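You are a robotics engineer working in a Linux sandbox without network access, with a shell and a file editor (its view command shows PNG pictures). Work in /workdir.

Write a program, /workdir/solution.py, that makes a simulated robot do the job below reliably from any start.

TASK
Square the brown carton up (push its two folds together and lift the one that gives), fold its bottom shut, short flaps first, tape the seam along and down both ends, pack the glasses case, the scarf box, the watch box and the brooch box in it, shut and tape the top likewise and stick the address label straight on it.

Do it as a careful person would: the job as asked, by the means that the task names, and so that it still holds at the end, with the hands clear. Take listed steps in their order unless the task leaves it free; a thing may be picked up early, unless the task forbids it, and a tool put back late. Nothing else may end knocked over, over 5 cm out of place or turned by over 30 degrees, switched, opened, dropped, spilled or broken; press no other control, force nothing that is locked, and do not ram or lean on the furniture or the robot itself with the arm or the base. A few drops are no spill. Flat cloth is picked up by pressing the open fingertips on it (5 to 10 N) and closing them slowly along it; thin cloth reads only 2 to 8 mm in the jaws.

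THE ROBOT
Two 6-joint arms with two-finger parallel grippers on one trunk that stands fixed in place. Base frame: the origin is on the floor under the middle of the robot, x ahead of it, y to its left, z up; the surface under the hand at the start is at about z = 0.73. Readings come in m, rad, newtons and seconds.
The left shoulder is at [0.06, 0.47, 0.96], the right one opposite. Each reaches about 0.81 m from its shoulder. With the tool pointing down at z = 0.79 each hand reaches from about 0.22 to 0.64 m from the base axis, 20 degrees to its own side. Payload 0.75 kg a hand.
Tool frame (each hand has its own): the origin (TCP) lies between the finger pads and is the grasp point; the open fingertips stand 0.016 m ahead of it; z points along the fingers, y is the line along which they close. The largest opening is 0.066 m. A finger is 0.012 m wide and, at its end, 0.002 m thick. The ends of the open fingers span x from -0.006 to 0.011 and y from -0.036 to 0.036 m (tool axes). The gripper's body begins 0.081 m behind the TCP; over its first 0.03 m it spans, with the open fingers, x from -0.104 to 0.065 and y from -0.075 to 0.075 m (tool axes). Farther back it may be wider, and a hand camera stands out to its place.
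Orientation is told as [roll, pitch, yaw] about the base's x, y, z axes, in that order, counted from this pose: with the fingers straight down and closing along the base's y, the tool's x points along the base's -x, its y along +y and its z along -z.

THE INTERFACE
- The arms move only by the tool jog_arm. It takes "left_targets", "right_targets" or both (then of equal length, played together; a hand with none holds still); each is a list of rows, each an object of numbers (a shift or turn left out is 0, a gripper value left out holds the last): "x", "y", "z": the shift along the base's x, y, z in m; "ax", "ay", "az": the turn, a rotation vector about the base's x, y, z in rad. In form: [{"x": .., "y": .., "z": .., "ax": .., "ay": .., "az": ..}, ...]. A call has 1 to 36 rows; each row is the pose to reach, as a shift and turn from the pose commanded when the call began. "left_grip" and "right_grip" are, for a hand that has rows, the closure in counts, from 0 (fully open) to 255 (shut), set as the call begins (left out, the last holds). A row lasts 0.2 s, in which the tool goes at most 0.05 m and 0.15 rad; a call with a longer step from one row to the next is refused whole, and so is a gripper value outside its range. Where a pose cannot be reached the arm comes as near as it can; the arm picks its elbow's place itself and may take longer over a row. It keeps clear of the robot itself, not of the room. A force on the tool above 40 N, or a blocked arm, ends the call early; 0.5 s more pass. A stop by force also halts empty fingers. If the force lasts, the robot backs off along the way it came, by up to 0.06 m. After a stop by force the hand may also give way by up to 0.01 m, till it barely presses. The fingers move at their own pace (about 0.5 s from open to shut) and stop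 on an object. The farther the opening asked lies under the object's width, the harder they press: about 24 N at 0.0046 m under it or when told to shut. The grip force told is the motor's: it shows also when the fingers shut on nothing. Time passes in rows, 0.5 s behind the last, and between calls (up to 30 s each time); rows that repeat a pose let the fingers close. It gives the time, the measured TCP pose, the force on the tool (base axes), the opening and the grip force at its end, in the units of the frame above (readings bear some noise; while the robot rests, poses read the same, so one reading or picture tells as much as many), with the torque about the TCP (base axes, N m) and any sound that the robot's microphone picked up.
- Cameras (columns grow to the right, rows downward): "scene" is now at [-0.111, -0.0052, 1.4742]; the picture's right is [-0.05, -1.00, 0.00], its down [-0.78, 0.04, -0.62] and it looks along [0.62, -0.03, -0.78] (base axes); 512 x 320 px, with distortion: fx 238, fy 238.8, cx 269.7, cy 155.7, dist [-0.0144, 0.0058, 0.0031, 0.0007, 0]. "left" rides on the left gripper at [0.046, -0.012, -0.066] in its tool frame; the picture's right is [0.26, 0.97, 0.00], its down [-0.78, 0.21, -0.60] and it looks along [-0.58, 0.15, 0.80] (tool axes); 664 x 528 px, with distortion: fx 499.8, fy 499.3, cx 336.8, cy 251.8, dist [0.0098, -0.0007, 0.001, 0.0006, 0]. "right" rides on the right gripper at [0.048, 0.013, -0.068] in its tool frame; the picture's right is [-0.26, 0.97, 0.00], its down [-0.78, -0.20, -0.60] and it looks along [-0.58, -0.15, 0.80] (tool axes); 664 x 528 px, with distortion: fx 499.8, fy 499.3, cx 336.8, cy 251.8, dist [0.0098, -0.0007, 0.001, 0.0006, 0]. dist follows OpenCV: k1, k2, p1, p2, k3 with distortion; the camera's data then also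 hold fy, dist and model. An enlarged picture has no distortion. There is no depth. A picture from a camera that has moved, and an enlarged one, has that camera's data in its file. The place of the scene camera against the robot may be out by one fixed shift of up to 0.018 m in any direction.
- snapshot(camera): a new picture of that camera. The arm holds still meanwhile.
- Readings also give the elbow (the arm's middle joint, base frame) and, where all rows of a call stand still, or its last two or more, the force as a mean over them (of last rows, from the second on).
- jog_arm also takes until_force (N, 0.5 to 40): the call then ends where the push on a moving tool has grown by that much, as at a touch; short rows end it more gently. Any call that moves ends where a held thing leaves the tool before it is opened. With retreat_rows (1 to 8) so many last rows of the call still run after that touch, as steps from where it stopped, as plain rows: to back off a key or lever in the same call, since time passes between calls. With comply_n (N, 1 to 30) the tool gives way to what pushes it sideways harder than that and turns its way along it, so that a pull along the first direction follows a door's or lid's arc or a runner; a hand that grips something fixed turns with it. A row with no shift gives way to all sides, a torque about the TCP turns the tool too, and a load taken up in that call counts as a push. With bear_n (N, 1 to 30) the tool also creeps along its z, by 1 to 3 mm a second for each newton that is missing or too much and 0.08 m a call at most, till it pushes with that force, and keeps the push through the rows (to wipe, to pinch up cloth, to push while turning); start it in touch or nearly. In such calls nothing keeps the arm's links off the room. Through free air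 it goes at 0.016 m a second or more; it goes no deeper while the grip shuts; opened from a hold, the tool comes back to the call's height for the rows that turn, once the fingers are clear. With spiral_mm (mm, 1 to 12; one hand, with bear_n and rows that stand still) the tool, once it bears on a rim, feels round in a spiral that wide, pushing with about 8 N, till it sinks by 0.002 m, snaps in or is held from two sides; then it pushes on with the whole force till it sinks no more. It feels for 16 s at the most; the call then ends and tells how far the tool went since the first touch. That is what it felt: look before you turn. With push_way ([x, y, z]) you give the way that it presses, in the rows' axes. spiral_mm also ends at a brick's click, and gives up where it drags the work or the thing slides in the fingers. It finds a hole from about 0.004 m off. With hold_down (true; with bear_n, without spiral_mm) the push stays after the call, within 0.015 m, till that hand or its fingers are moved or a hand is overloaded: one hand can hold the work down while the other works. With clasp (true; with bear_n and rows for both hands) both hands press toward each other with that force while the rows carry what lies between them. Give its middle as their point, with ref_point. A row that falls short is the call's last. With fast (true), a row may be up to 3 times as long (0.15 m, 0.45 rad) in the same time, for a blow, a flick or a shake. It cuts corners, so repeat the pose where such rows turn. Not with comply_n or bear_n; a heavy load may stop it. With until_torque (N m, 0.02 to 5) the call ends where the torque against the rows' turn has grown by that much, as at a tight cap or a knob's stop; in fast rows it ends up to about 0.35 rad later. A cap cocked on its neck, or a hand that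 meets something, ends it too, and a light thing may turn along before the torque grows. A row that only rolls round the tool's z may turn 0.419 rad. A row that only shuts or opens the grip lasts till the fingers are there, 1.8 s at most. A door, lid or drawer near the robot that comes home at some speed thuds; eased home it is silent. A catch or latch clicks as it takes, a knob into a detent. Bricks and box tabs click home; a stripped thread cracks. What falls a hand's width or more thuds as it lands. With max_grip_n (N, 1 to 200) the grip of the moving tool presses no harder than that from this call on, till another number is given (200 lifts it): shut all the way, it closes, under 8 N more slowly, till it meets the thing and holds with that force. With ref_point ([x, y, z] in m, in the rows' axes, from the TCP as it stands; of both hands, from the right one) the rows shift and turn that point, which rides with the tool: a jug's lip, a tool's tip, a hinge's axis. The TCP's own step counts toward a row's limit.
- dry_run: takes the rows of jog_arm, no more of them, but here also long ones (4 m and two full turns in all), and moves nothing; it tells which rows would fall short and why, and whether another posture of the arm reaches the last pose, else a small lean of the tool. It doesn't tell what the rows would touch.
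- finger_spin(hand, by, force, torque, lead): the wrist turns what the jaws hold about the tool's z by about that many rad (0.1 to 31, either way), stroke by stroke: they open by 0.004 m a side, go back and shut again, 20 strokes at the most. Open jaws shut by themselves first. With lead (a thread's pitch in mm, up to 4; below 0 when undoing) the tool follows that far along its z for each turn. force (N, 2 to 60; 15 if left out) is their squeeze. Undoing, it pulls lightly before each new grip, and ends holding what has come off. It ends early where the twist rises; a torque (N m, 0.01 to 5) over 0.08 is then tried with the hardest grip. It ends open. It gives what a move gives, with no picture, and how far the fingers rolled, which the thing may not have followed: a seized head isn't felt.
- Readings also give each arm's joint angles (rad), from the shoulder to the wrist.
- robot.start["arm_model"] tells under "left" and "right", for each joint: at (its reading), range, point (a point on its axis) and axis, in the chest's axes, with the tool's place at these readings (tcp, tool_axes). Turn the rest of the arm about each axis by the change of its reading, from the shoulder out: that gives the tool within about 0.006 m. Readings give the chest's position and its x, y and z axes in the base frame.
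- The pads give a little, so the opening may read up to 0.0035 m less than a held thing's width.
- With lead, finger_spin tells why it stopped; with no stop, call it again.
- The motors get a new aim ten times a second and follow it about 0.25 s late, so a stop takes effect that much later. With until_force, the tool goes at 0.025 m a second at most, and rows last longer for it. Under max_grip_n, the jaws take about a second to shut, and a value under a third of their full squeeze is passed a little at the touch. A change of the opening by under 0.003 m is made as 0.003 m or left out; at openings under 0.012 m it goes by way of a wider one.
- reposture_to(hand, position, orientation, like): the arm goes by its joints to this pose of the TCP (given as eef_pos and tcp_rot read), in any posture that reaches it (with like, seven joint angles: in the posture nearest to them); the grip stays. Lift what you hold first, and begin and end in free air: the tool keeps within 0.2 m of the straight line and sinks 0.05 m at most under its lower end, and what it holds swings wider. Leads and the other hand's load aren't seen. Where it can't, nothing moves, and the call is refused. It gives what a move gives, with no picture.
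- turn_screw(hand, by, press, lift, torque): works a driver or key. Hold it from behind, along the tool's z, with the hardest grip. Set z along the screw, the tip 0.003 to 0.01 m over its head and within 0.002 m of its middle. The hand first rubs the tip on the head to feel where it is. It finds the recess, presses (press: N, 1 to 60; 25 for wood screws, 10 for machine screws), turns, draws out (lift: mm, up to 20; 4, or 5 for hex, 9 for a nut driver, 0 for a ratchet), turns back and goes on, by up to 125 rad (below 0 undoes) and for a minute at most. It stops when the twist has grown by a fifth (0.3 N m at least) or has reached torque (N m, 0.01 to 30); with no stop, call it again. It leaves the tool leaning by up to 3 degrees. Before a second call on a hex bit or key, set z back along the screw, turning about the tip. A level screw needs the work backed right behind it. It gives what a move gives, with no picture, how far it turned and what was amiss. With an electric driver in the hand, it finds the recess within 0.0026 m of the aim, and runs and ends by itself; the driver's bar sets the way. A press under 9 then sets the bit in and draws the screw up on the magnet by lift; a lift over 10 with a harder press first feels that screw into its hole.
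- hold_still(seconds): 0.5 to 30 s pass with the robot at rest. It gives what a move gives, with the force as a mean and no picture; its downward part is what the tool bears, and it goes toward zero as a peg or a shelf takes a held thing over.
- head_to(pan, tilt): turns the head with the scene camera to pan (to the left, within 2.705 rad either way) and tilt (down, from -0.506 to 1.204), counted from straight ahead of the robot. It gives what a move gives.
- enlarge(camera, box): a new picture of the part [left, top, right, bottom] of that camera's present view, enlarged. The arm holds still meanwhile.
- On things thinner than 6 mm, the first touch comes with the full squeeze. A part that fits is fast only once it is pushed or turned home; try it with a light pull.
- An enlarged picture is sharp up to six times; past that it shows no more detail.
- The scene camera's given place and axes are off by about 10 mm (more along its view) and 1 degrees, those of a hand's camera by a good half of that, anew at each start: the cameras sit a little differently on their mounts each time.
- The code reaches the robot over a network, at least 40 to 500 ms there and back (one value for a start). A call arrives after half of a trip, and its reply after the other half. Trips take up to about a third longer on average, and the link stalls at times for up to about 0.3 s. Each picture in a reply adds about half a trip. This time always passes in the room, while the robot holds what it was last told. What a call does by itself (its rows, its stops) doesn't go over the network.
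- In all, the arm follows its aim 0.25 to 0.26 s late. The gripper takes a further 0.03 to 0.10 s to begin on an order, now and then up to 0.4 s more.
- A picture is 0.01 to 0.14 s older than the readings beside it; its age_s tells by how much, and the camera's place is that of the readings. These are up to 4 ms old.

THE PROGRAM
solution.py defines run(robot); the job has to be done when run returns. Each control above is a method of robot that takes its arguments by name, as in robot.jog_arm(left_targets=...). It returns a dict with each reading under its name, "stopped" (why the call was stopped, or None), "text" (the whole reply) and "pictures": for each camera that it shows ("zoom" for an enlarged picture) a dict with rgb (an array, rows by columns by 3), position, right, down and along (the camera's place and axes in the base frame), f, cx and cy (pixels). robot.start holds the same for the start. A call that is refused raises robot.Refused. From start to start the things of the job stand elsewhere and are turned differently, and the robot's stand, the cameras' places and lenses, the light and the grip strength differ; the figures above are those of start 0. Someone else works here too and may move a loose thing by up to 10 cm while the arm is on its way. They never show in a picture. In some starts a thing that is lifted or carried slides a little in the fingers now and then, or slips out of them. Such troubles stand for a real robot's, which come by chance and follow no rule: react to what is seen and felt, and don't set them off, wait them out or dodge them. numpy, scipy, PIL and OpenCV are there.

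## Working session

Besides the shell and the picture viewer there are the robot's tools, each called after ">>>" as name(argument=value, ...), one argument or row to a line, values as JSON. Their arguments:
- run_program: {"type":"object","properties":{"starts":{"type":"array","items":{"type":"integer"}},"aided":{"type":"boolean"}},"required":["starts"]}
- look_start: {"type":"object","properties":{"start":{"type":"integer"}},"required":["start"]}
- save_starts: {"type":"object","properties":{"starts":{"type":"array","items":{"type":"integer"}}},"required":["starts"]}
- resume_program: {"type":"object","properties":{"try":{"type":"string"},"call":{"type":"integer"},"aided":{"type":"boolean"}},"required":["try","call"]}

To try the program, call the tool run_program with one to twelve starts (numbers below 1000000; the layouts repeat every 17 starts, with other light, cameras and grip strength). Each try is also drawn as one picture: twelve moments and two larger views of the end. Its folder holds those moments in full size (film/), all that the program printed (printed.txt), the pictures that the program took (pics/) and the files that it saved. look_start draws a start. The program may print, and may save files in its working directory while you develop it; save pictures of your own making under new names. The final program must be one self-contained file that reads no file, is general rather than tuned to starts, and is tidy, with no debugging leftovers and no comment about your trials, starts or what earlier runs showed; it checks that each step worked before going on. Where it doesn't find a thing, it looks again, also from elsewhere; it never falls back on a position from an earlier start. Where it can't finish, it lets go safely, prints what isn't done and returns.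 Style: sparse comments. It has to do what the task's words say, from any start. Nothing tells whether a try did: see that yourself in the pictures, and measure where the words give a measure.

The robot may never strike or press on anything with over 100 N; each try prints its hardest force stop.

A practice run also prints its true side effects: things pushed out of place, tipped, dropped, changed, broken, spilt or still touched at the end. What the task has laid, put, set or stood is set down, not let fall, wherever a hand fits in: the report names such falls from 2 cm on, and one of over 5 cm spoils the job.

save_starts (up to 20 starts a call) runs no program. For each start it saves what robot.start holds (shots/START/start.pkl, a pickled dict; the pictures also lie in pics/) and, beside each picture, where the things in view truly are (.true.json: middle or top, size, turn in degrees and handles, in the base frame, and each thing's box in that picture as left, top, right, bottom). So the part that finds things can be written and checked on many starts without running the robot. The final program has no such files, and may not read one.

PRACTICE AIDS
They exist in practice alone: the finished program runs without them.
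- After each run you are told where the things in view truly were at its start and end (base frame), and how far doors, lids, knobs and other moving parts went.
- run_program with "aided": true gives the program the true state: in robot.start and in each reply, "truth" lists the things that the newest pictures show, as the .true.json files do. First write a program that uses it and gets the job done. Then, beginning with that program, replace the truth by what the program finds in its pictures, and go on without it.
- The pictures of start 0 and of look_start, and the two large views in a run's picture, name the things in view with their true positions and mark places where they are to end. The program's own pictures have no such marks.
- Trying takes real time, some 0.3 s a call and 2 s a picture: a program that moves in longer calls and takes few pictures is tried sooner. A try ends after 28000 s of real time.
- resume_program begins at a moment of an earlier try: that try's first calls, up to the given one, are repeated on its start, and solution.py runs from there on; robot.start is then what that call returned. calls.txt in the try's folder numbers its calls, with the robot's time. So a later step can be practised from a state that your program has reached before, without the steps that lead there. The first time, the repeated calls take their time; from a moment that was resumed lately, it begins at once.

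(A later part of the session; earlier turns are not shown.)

View /workdir/runs/054_start1/film/11_845s.png

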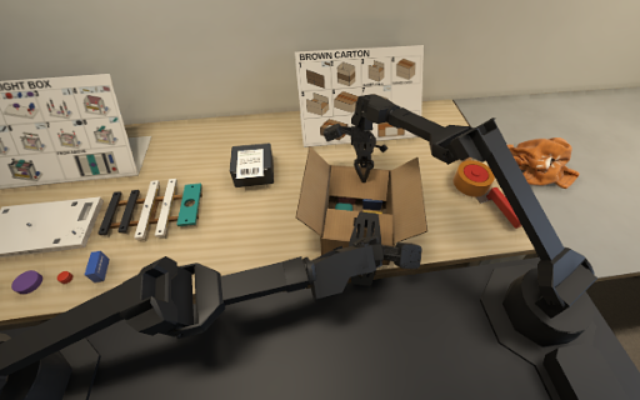

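```bash
cd /workdir && ls -la . src dev
```

```text
.:
total 76
drwxr-xr-x 10 agent agent  4096 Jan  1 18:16 .
drwxr-xr-x 22 root  root   4096 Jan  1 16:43 ..
drwxr-xr-x  3 agent agent  4096 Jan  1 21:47 dev
drwxr-xr-x  2 agent agent  4096 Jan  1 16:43 pics
drwxr-xr-x 57 agent agent  4096 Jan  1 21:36 runs
drwxr-xr-x 19 agent agent  4096 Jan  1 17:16 shots
-rw-r--r--  1 agent agent   153 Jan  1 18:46 solution.py
drwxr-xr-x  2 agent agent  4096 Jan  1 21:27 src
drwxr-xr-x  3 agent agent  4096 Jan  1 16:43 start0
drwxr-xr-x  2 agent agent 24576 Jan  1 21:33 state
drwxr-xr-x  2 agent agent  4096 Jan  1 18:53 v

dev:
total 104
drwxr-xr-x  3 agent agent  4096 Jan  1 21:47 .
drwxr-xr-x 10 agent agent  4096 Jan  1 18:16 ..
drwxr-xr-x  2 agent agent  4096 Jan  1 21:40 __pycache__
-rw-r--r--  1 agent agent  1366 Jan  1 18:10 cal.py
-rw-r--r--  1 agent agent  6236 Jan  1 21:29 env.py
-rw-r--r--  1 agent agent  1547 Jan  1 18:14 fit1.py
-rw-r--r--  1 agent agent   833 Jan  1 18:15 fit2.py
-rw-r--r--  1 agent agent   721 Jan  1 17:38 fitk.py
-rw-r--r--  1 agent agent  1154 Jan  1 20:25 fric.py
-rw-r--r--  1 agent agent   772 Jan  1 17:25 kin.py
-rwxr-xr-x  1 agent agent   249 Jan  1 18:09 last.sh
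-rw-r--r--  1 agent agent 11469 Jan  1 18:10 lib.py
-rw-r--r--  1 agent agent   855 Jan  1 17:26 mont.py
-rw-r--r--  1 agent agent  3150 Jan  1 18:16 optcal.py
-rw-r--r--  1 agent agent   598 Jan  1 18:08 orth.py
-rw-r--r--  1 agent agent   736 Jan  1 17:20 overview.py
-rw-r--r--  1 agent agent   491 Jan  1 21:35 step.py
-rw-r--r--  1 agent agent  1075 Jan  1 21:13 t1.py
-rw-r--r--  1 agent agent  1397 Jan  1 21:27 t2.py
-rw-r--r--  1 agent agent  1040 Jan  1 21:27 t3.py
-rw-r--r--  1 agent agent  1177 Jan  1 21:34 t4.py
-rw-r--r--  1 agent agent   627 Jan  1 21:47 t5.py
-rw-r--r--  1 agent agent  1092 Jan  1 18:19 tcal.py

src:
total 64
drwxr-xr-x  2 agent agent  4096 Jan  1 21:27 .
drwxr-xr-x 10 agent agent  4096 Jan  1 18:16 ..
-rw-r--r--  1 agent agent  5676 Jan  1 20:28 10_geometry.py
-rw-r--r--  1 agent agent 13288 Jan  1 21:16 20_rig.py
-rw-r--r--  1 agent agent  5761 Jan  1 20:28 30_calibration.py
-rw-r--r--  1 agent agent 11865 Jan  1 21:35 50_carton.py
-rw-r--r--  1 agent agent  2919 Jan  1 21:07 60_tape.py
-rw-r--r--  1 agent agent  7958 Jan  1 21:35 70_pack.py
```

```bash
cd /workdir && cat src/10_geometry.py src/20_rig.py
```

```text
"""Squares, folds, tapes, packs and labels a carton with two arms."""
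import cv2
import numpy as np
from scipy.optimize import least_squares, minimize
from scipy.spatial.transform import Rotation

HANDS = ("left", "right")
SIDE = {"left": 1, "right": -1}
TABLE = 0.73
X, Y, Z = np.eye(3)
DOWN = np.diag([-1.0, 1.0, -1.0])
rad = np.radians


class Failed(Exception):
    """A step did not work and trying again has not helped."""


def vec(*a):
    return np.array(a[0] if len(a) == 1 else a, float)


def norm(v):
    return float(np.linalg.norm(v))


def unit(v):
    return vec(v) / norm(v)


def wrap(a, period=2 * np.pi):
    return (a + period / 2) % period - period / 2


def heading(a):
    return vec(np.cos(a), np.sin(a), 0)


def bearing(v):
    return float(np.arctan2(v[1], v[0]))


def turn(v):
    return Rotation.from_rotvec(v).as_matrix()


def rotvec(R):
    return Rotation.from_matrix(R).as_rotvec()


def spin(axis, a):
    """Rotation matrices about base axis 0, 1 or 2."""
    a = np.asarray(a, float)
    R = np.zeros(a.shape + (3, 3))
    i, j = (axis + 1) % 3, (axis + 2) % 3
    R[..., axis, axis] = 1
    R[..., i, i] = R[..., j, j] = np.cos(a)
    R[..., j, i] = np.sin(a)
    R[..., i, j] = -np.sin(a)
    return R


def rx(a):
    return spin(0, a)


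def ry(a):
    return spin(1, a)


def rz(a):
    return spin(2, a)


def facing(z, x):
    """Tool axes with the fingers along z and the tool's x as near x as can be."""
    z = unit(z)
    x = unit(x - z * (x @ z))
    return np.c_[x, np.cross(z, x), z]


def tip_at(point, R):
    return point - 0.016 * R[:, 2], R


def between(a, b, t):
    return a[0] + (b[0] - a[0]) * t, turn(rotvec(b[1] @ a[1].T) * t) @ a[1]


# Arm kinematics

LOWER = vec(-3.054, -1.815, 0.035, -3.054, 0.15, -3.054)
UPPER = vec(3.054, 1.2217, 3.106, 3.054, 2.199, 3.054)
STIFFNESS = vec(62, 220, 200, 20, 40, 15)
SAG = vec(0, 0.035, 0.03, 0.07, 0.035, 0)
FRICTION = vec(2.4, 0, 4.4, 3.3, 4.3, 3) / 1000
LOAD_FRICTION = vec(0, 0.027, 0.0086, 0, 0, 0)
UPPER_ARM = vec(0.0595, 0, 0.3)


def shoulder(hand):
    return vec(0.06, 0.47 * SIDE[hand], 0.96)


def chain(hand, q):
    """TCP, tool axes, elbow and wrist for one or many sets of joint angles."""
    q, s = np.asarray(q), -SIDE[hand]
    R = rz(s * q[..., 0]) @ ry(q[..., 1])
    elbow = shoulder(hand) + R @ UPPER_ARM
    R = R @ ry(q[..., 2])
    wrist = elbow + 0.3 * R[..., 2]
    R = R @ rz(s * q[..., 3]) @ ry(q[..., 4]) @ rz(s * q[..., 5])
    return wrist + 0.2 * R[..., 2], R, elbow, wrist


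def forward(hand, q):
    return chain(hand, q)[:2]


def inverse(hand, p, R):
    """Joint angles for a pose; the arm is stretched toward one that is too far."""
    w = p - 0.2 * R[:, 2] - shoulder(hand)
    link, kink = norm(UPPER_ARM), np.arctan2(UPPER_ARM[0], UPPER_ARM[2])
    bend = np.arccos(np.clip((w @ w - link ** 2 - 0.09) / (0.6 * link), -1, 1))
    lean = np.arctan2(norm(w[:2]), w[2]) - np.arctan2(0.3 * np.sin(bend), link + 0.3 * np.cos(bend))
    M = (rz(bearing(w)) @ ry(lean + bend)).T @ R
    s = -SIDE[hand]
    return vec(s * bearing(w), lean - kink, bend + kink, s * np.arctan2(M[1, 2], M[0, 2]),
               np.arccos(np.clip(M[2, 2], -1, 1)), s * np.arctan2(M[2, 1], -M[2, 0]))


def slack(hand, pose):
    """How far, in rad, the nearest joint is from its end or the arm from being stretched."""
    q = inverse(hand, *pose)
    return min((q - LOWER).min(), (UPPER - q).min(), (q[2] - 0.33) / 2)


def levers(hand, q, local):
    """How a point on the tool moves with each joint."""
    p, R = forward(hand, q + np.eye(7, 6) * 1e-5)
    points = p + R @ local
    return (points[:6] - points[6]) / 1e-5


def pressing(hand, pose, force, point):
    """The pose to command so that the soft arm, held at this pose, exerts this force at a point."""
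    q = inverse(hand, *pose)
    return forward(hand, q + levers(hand, q, pose[1].T @ (point - pose[0])) @ force / STIFFNESS)


# Clearance: the arm is a set of balls, the room a set of upright boxes

HAND_BALLS = vec([(0, s * y, z, r) for s in (-1, 1) for y, z, r in
                  ((0.028, 0.006, 0.012), (0.034, -0.02, 0.018), (0.04, -0.05, 0.026), (0.05, -0.1, 0.03))]
                 + [(0, 0, -0.1, 0.035), (-0.05, 0, -0.1, 0.03), (-0.08, 0, -0.1, 0.028),
                    (0.046, 0, -0.072, 0.024), (0, 0, -0.15, 0.042), (0, 0, -0.2, 0.042)])


def balls(hand, q, load=()):
    p, R, elbow, wrist = chain(hand, np.atleast_2d(q))
    local = np.vstack([HAND_BALLS, *load])
    t = np.linspace(0, 0.85, 6)[:, None]
    centres = np.concatenate([p[:, None] + np.einsum("nij,kj->nki", R, local[:, :3]),
                              elbow[:, None] + t * (wrist - elbow)[:, None]], 1)
    return centres, np.r_[local[:, 3], np.full(len(t), 0.04)]


def block(centre, yaw, half_x, half_y, top):
    return vec(centre[0], centre[1], yaw, half_x, half_y, top)


def gap_to_blocks(centres, radii, blocks):
    b = vec(blocks)
    d = centres[..., None, :2] - b[:, :2]
    c, s = np.cos(b[:, 2]), np.sin(b[:, 2])
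    out = np.stack([abs(d[..., 0] * c + d[..., 1] * s) - b[:, 3], abs(d[..., 1] * c - d[..., 0] * s) - b[:, 4],
                    centres[..., None, 2] - b[:, 5]])
    gap = np.linalg.norm(np.maximum(out, 0), axis=0) + np.minimum(out.max(0), 0)
    return (gap.min(-1) - radii).min(-1)


def gap_between(a, b):
    d = np.linalg.norm(a[0][:, :, None] - b[0][:, None], axis=-1) - a[1][:, None] - b[1]
    return d.min((1, 2))


def joint_line(points, step):
    out = [points[0][None]]
        n = int(abs(b - a).max() / step) + 1
        out.append(a + (b - a) * np.arange(1, n + 1)[:, None] / n)
    return np.vstack(out)


# Cameras

class View:
    """A picture with the place and axes (right, down, along) of its camera."""

    def __init__(self, picture):
        self.rgb = np.ascontiguousarray(picture["rgb"], np.uint8)
        self.place = vec(picture["position"])
        u, _, v = np.linalg.svd(np.c_[picture["right"], picture["down"], picture["along"]])
        self.axes = u @ v
        self.focal = vec(picture["f"], picture.get("fy", picture["f"]))
        self.middle = vec(picture["cx"], picture["cy"])
        self.dist = vec(picture.get("dist", np.zeros(5)))

    def pixel(self, points):
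        d = (np.asarray(points, float) - self.place) @ self.axes
        x, y = np.moveaxis(np.clip(d[..., :2] / np.maximum(d[..., 2:], 1e-3), -2, 2), -1, 0)
        k1, k2, p1, p2, k3 = self.dist
        r = x * x + y * y
        g = 1 + k1 * r + k2 * r ** 2 + k3 * r ** 3
        bent = [x * g + 2 * p1 * x * y + p2 * (r + 2 * x * x), y * g + 2 * p2 * x * y + p1 * (r + 2 * y * y)]
        return np.stack(bent, -1) * self.focal + self.middle

    def sees(self, points, margin=2):
        uv = self.pixel(points)
        return ((uv > margin) & (uv < vec(self.rgb.shape[1::-1]) - 1 - margin)).all(-1)

    def sample(self, grid, image=None):
        uv = self.pixel(grid).astype(np.float32)
        return cv2.remap(self.rgb if image is None else image, uv[..., 0], uv[..., 1], cv2.INTER_LINEAR)


def plane(origin, down, right, rows, cols):
    return origin + np.arange(rows)[:, None, None] * down + np.arange(cols)[:, None] * right


# Motion

ROOM = {"table": block((0, 0), 0, 3, 3, TABLE), "platform": block((-0.83, 0), 0, 1, 1, 0.85),
        "mast": block((-1, 0), 0, 1, 0.25, 2), "back": block((1.66, 0), 0, 1, 3, 0.98),
        "left base": block((0.06, 0.47), 0, 0.06, 0.06, 0.98), "right base": block((0.06, -0.47), 0, 0.06, 0.06, 0.98)}
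PARK = {"left": (vec(0.32, 0.5, 1.02), DOWN), "right": (vec(0.3, -0.64, 1.02), DOWN)}


class Rig:
    """Moves the arms in true coordinates and takes pictures with corrected cameras."""

    def __init__(self, robot):
        self.robot, self.now = robot, robot.start
        self.offset = {h: np.zeros(6) for h in HANDS}
        self.askew = {c: np.zeros(6) for c in HANDS + ("scene",)}
        self.sent = {h: self.reading(h) for h in HANDS}
        self.aim = dict(self.sent)
        self.trim = {h: np.zeros(6) for h in HANDS}
        self.drift = {h: np.zeros(6) for h in HANDS}
        self.weight = {h: (0.0, np.zeros(3)) for h in HANDS}
        self.unsure = set(HANDS)
        self.load = {h: () for h in HANDS}
        self.blocks = dict(ROOM, clutter=block((0, 0), 0, 3, 3, 0.82))
        self.mount, self.overview = {}, None
        for h in HANDS:
            view, (p, R) = View(robot.start["pictures"][h]), self.reading(h)
            self.mount[h] = R.T @ (view.place - p), R.T @ view.axes

    def reading(self, hand):
        return vec(self.now[hand + "_eef_pos"]), Rotation.from_euler("xyz", self.now[hand + "_tcp_rot"]).as_matrix() @ DOWN

    def joints(self, hand):
        return np.delete(vec(self.now[hand + "_joint angles"]), 2) + self.offset[hand]

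    def pose(self, hand):
        return forward(hand, self.joints(hand))

    def width(self, hand):
        return self.now[hand + "_gripper_width"]

    def allowance(self, hand, q):
        """What the joints must be told beyond their aim, for their offsets, sag and friction."""
        lift = levers(hand, q, vec(-0.02, 0, -0.1))[:, 2]
        newtons, point = self.weight[hand]
        return (SAG * lift + newtons * levers(hand, q, point)[:, 2] / STIFFNESS + self.trim[hand] - self.offset[hand]
                + (FRICTION + LOAD_FRICTION * abs(lift)) * self.drift[hand])

    def adopt(self, hand):
        """Takes the read pose as the commanded one."""
        self.sent[hand], self.aim[hand] = self.reading(hand), self.pose(hand)
        self.trim[hand], self.drift[hand] = np.zeros(6), np.zeros(6)

    def follow(self, ways, speed=0.03, swing=0.12, rest=0, grips=None, **options):
        """Leads the hands through equally long lists of poses. Tells why they stopped early, if they did."""
        def split(starts, ends, length, angle):
            n = 1 + int(max(max(norm(b[0] - a[0]) / length, norm(rotvec(b[1] @ a[1].T)) / angle) for a, b in zip(starts, ends)))
            return [[between(a, b, (i + 1) / n) for a, b in zip(starts, ends)] for i in range(n)]

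        def told(hand, pose):
            q = inverse(hand, *pose)
            if slack(hand, pose) < -0.1:
                raise Failed(f"the {hand} hand cannot reach {pose[0].round(2)}")
            self.drift[hand] = np.clip(self.drift[hand] + (q - inverse(hand, *self.aim[hand])) / 0.003, -1, 1)
            self.aim[hand] = pose
            return forward(hand, q + self.allowance(hand, q))

        steps = [[self.sent[h] for h in ways]]
        for poses in zip(*ways.values()):
            for step in split([self.aim[h] for h in ways], poses, speed, swing):
                steps += split(steps[-1], [told(h, pose) for h, pose in zip(ways, step)], 0.0495, 0.149)
        rows = dict(zip(ways, map(list, zip(*steps))))
        rows = {h: r[1:] + r[-1:] * rest for h, r in rows.items()}
        for h, opening in (grips or {}).items():
            options[h + "_grip"] = int(round(255 * (1 - np.clip(opening / 0.066, 0, 1))))
        while any(rows.values()):
            n = min(next((i for i, (_, R) in enumerate(r) if i == 36 or norm(rotvec(R @ self.sent[h][1].T)) > 2.8), len(r))
                    for h, r in rows.items())
            for h, r in rows.items():
                p0, R0 = self.sent[h]
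                options[h + "_targets"] = [dict(zip(("x", "y", "z", "ax", "ay", "az"), np.r_[p - p0, rotvec(R @ R0.T)].tolist()))
                                           for p, R in r[:n]]
            self.now = self.robot.jog_arm(**options)
            why = self.now["stopped"] or ("out of reach" if "out of reach" in self.now["text"] else None)
            if why:
                for h in ways:
                    self.adopt(h)
                    self.unsure.add(h)
                if "until_force" not in options:
                    raise Failed(why)
                return why
            for h, r in rows.items():
                self.sent[h], rows[h] = r[n - 1], r[n:]
        return None

    def line(self, hand, *poses, grip=None, **options):
        return self.follow({hand: poses}, grips=None if grip is None else {hand: grip}, **options)

    def shift(self, hand, by, **options):
        return self.line(hand, (self.aim[hand][0] + by, self.aim[hand][1]), **options)

    def grip(self, hand, opening, rest=3, **options):
        self.line(hand, self.aim[hand], grip=opening, rest=rest, **options)
        return self.width(hand)

    def settle(self, *hands, within=0.002):
        """Takes out what is left between the aimed and the reached pose."""
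        for _ in range(3):
            off = [h for h in hands if norm(self.aim[h][0] - self.pose(h)[0]) > within
                   or norm(rotvec(self.aim[h][1] @ self.pose(h)[1].T)) > 12 * within]
            if not off:
                return
            for h in off:
                miss = inverse(h, *self.aim[h]) - self.joints(h)
                self.trim[h] = np.clip(self.trim[h] + miss, -0.05, 0.05)
                self.drift[h] = np.clip(self.drift[h] + miss / 0.003, -1, 1)
            self.follow({h: [self.aim[h]] for h in off}, rest=1)

    def resync(self, hand):
        """After a stop the commanded pose is not known exactly, so it is set anew."""
        told = self.reading(hand)
        try:
            self.now = self.robot.reposture_to(hand=hand, position=told[0].tolist(), orientation=list(self.now[hand + "_tcp_rot"]),
                                               like=list(self.now[hand + "_joint angles"]))
        except self.robot.Refused:
            return
        self.adopt(hand)
        self.sent[hand] = told
        self.unsure.discard(hand)

    def route(self, hand, goal, beside):
        other = HANDS[1 - HANDS.index(hand)]
        still = balls(other, beside, self.load[other])
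        start = inverse(hand, *self.aim[hand])

        def gaps(q):
            moving = balls(hand, q, self.load[hand])
            return np.minimum(gap_to_blocks(*moving, list(self.blocks.values())), gap_between(moving, still))

        ends, rng = gaps(vec(start, goal)) - 0.004, np.random.default_rng(0)
        up = vec(0, -0.25, 0, 0, 0, 0)
        tries = [[start + up * a, goal + up * b] for a, b in ((0, 0), (0, 1), (1, 0), (1, 1), (2, 1), (1, 2), (2, 2))]
        for spread in np.linspace(0.1, 0.9, 500):
            tries.append([start + (goal - start) * t + up + rng.normal(0, spread, 6) for t in (0.25, 0.75)])
        for vias in tries:
            q = joint_line([start, *[v if norm(v - e) == 0 else np.clip(v, LOWER + 0.12, UPPER - 0.12)
                                     for v, e in zip(vias, (start, goal))], goal], 0.035)
            need = np.minimum(np.minimum(ends[0] + 0.08 * abs(q - start).max(1), ends[1] + 0.08 * abs(q - goal).max(1)), 0.02)
            if q[:, 2].min() > min(0.33, start[2], goal[2]) - 0.01 and (gaps(q) > need).all():
                return q
        raise Failed(f"no free way for the {hand} arm")

    def travel(self, goals, pace=1.0, grips=None, **options):
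        """Brings hands to poses through free air, by their joints."""
        for h in self.unsure & set(goals):
            self.resync(h)
        at, routes = {h: inverse(h, *self.aim[h]) for h in HANDS}, {}
        for h, pose in goals.items():
            at[h] = inverse(h, *pose)
            routes[h] = self.route(h, at[h], at[HANDS[1 - HANDS.index(h)]])
            self.trim[h] = np.zeros(6)
        n, timed = 1, {}
        for h, q in routes.items():
            p, R = forward(h, q)
            cost = np.max([np.linalg.norm(np.diff(p, axis=0), axis=1) / 0.04, abs(np.diff(q, axis=0)).max(1) / 0.17,
                           Rotation.from_matrix(R[1:] @ R[:-1].transpose(0, 2, 1)).magnitude() / 0.13], 0)
            timed[h] = np.r_[0, np.cumsum(cost + 1e-9)] / pace
            n = max(n, int(timed[h][-1]) + 1)
        rows = {h: np.c_[tuple(np.interp(np.linspace(0, t[-1], n + 1)[1:], t, c) for c in routes[h].T)] for h, t in timed.items()}
        together = len(rows) == 1 or gap_between(*[balls(h, rows[h], self.load[h]) for h in HANDS]).min() > 0.02
        for group in [list(rows)] if together else [[h] for h in rows]:
            why = self.follow({h: list(zip(*forward(h, rows[h]))) for h in group}, speed=0.05, swing=0.15, rest=1,
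                              grips={h: g for h, g in (grips or {}).items() if h in group}, **options)
            if why:
                return why
        return None

    def go(self, hand, pose, grip=None, **options):
        return self.travel({hand: pose}, grips=None if grip is None else {hand: grip}, **options)

    def park(self, *hands):
        self.travel({h: PARK[h] for h in hands})

    def camera(self, name, given, offset=None, askew=None):
        """Where a camera truly is. Given is its told place and axes or, on a hand, the arm's read joints."""
        e = self.askew[name] if askew is None else askew
        if name == "scene":
            return given[0] + e[:3], turn(e[3:]) @ given[1]
        p, R = forward(name, given + (self.offset[name] if offset is None else offset))
        return p + R @ (self.mount[name][0] + e[:3]), R @ turn(e[3:]) @ self.mount[name][1]

    def corrected(self, name, picture):
        view = View(picture)
        view.name, view.given = name, (view.place, view.axes)
        if name != "scene":
            R = view.axes @ self.mount[name][1].T
            view.given = inverse(name, view.place - R @ self.mount[name][0], R)
        view.place, view.axes = self.camera(name, view.given)
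        return view

    def look(self, name):
        return self.corrected(name, self.robot.snapshot(camera=name)["pictures"][name])

    def zoom(self, point, times):
        """An enlarged picture of the scene camera round a point."""
        if self.overview is None:
            self.overview = self.look("scene")
        size = vec(self.overview.rgb.shape[1::-1])
        half = size / times / 2
        uv = np.clip(self.overview.pixel(point), half, size - 1 - half)
        reply = self.robot.enlarge(camera="scene", box=[int(v) for v in np.r_[uv - half, uv + half]])
        return self.corrected("scene", reply["pictures"]["zoom"])

    def peer(self, hand, target, places):
        """A picture of a point from the first of these camera places that the hand can take."""
        for place in places:
            poses = [(place - R @ self.mount[hand][0], R) for R in (facing(target - place, heading(a) + 0.01 * Z) @ self.mount[hand][1].T
                                                                    for a in np.linspace(0, 2 * np.pi, 24, endpoint=False))]
            poses.sort(key=lambda pose: abs(inverse(hand, *pose)[5]) * 0.05 - min(slack(hand, pose), 0.25))
            for pose in poses[:12]:
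                if slack(hand, pose) > 0.05 and gap_to_blocks(*balls(hand, inverse(hand, *pose)), list(self.blocks.values()))[0] > 0.02:
                    self.go(hand, pose)
                    return self.look(hand)
        return None
```

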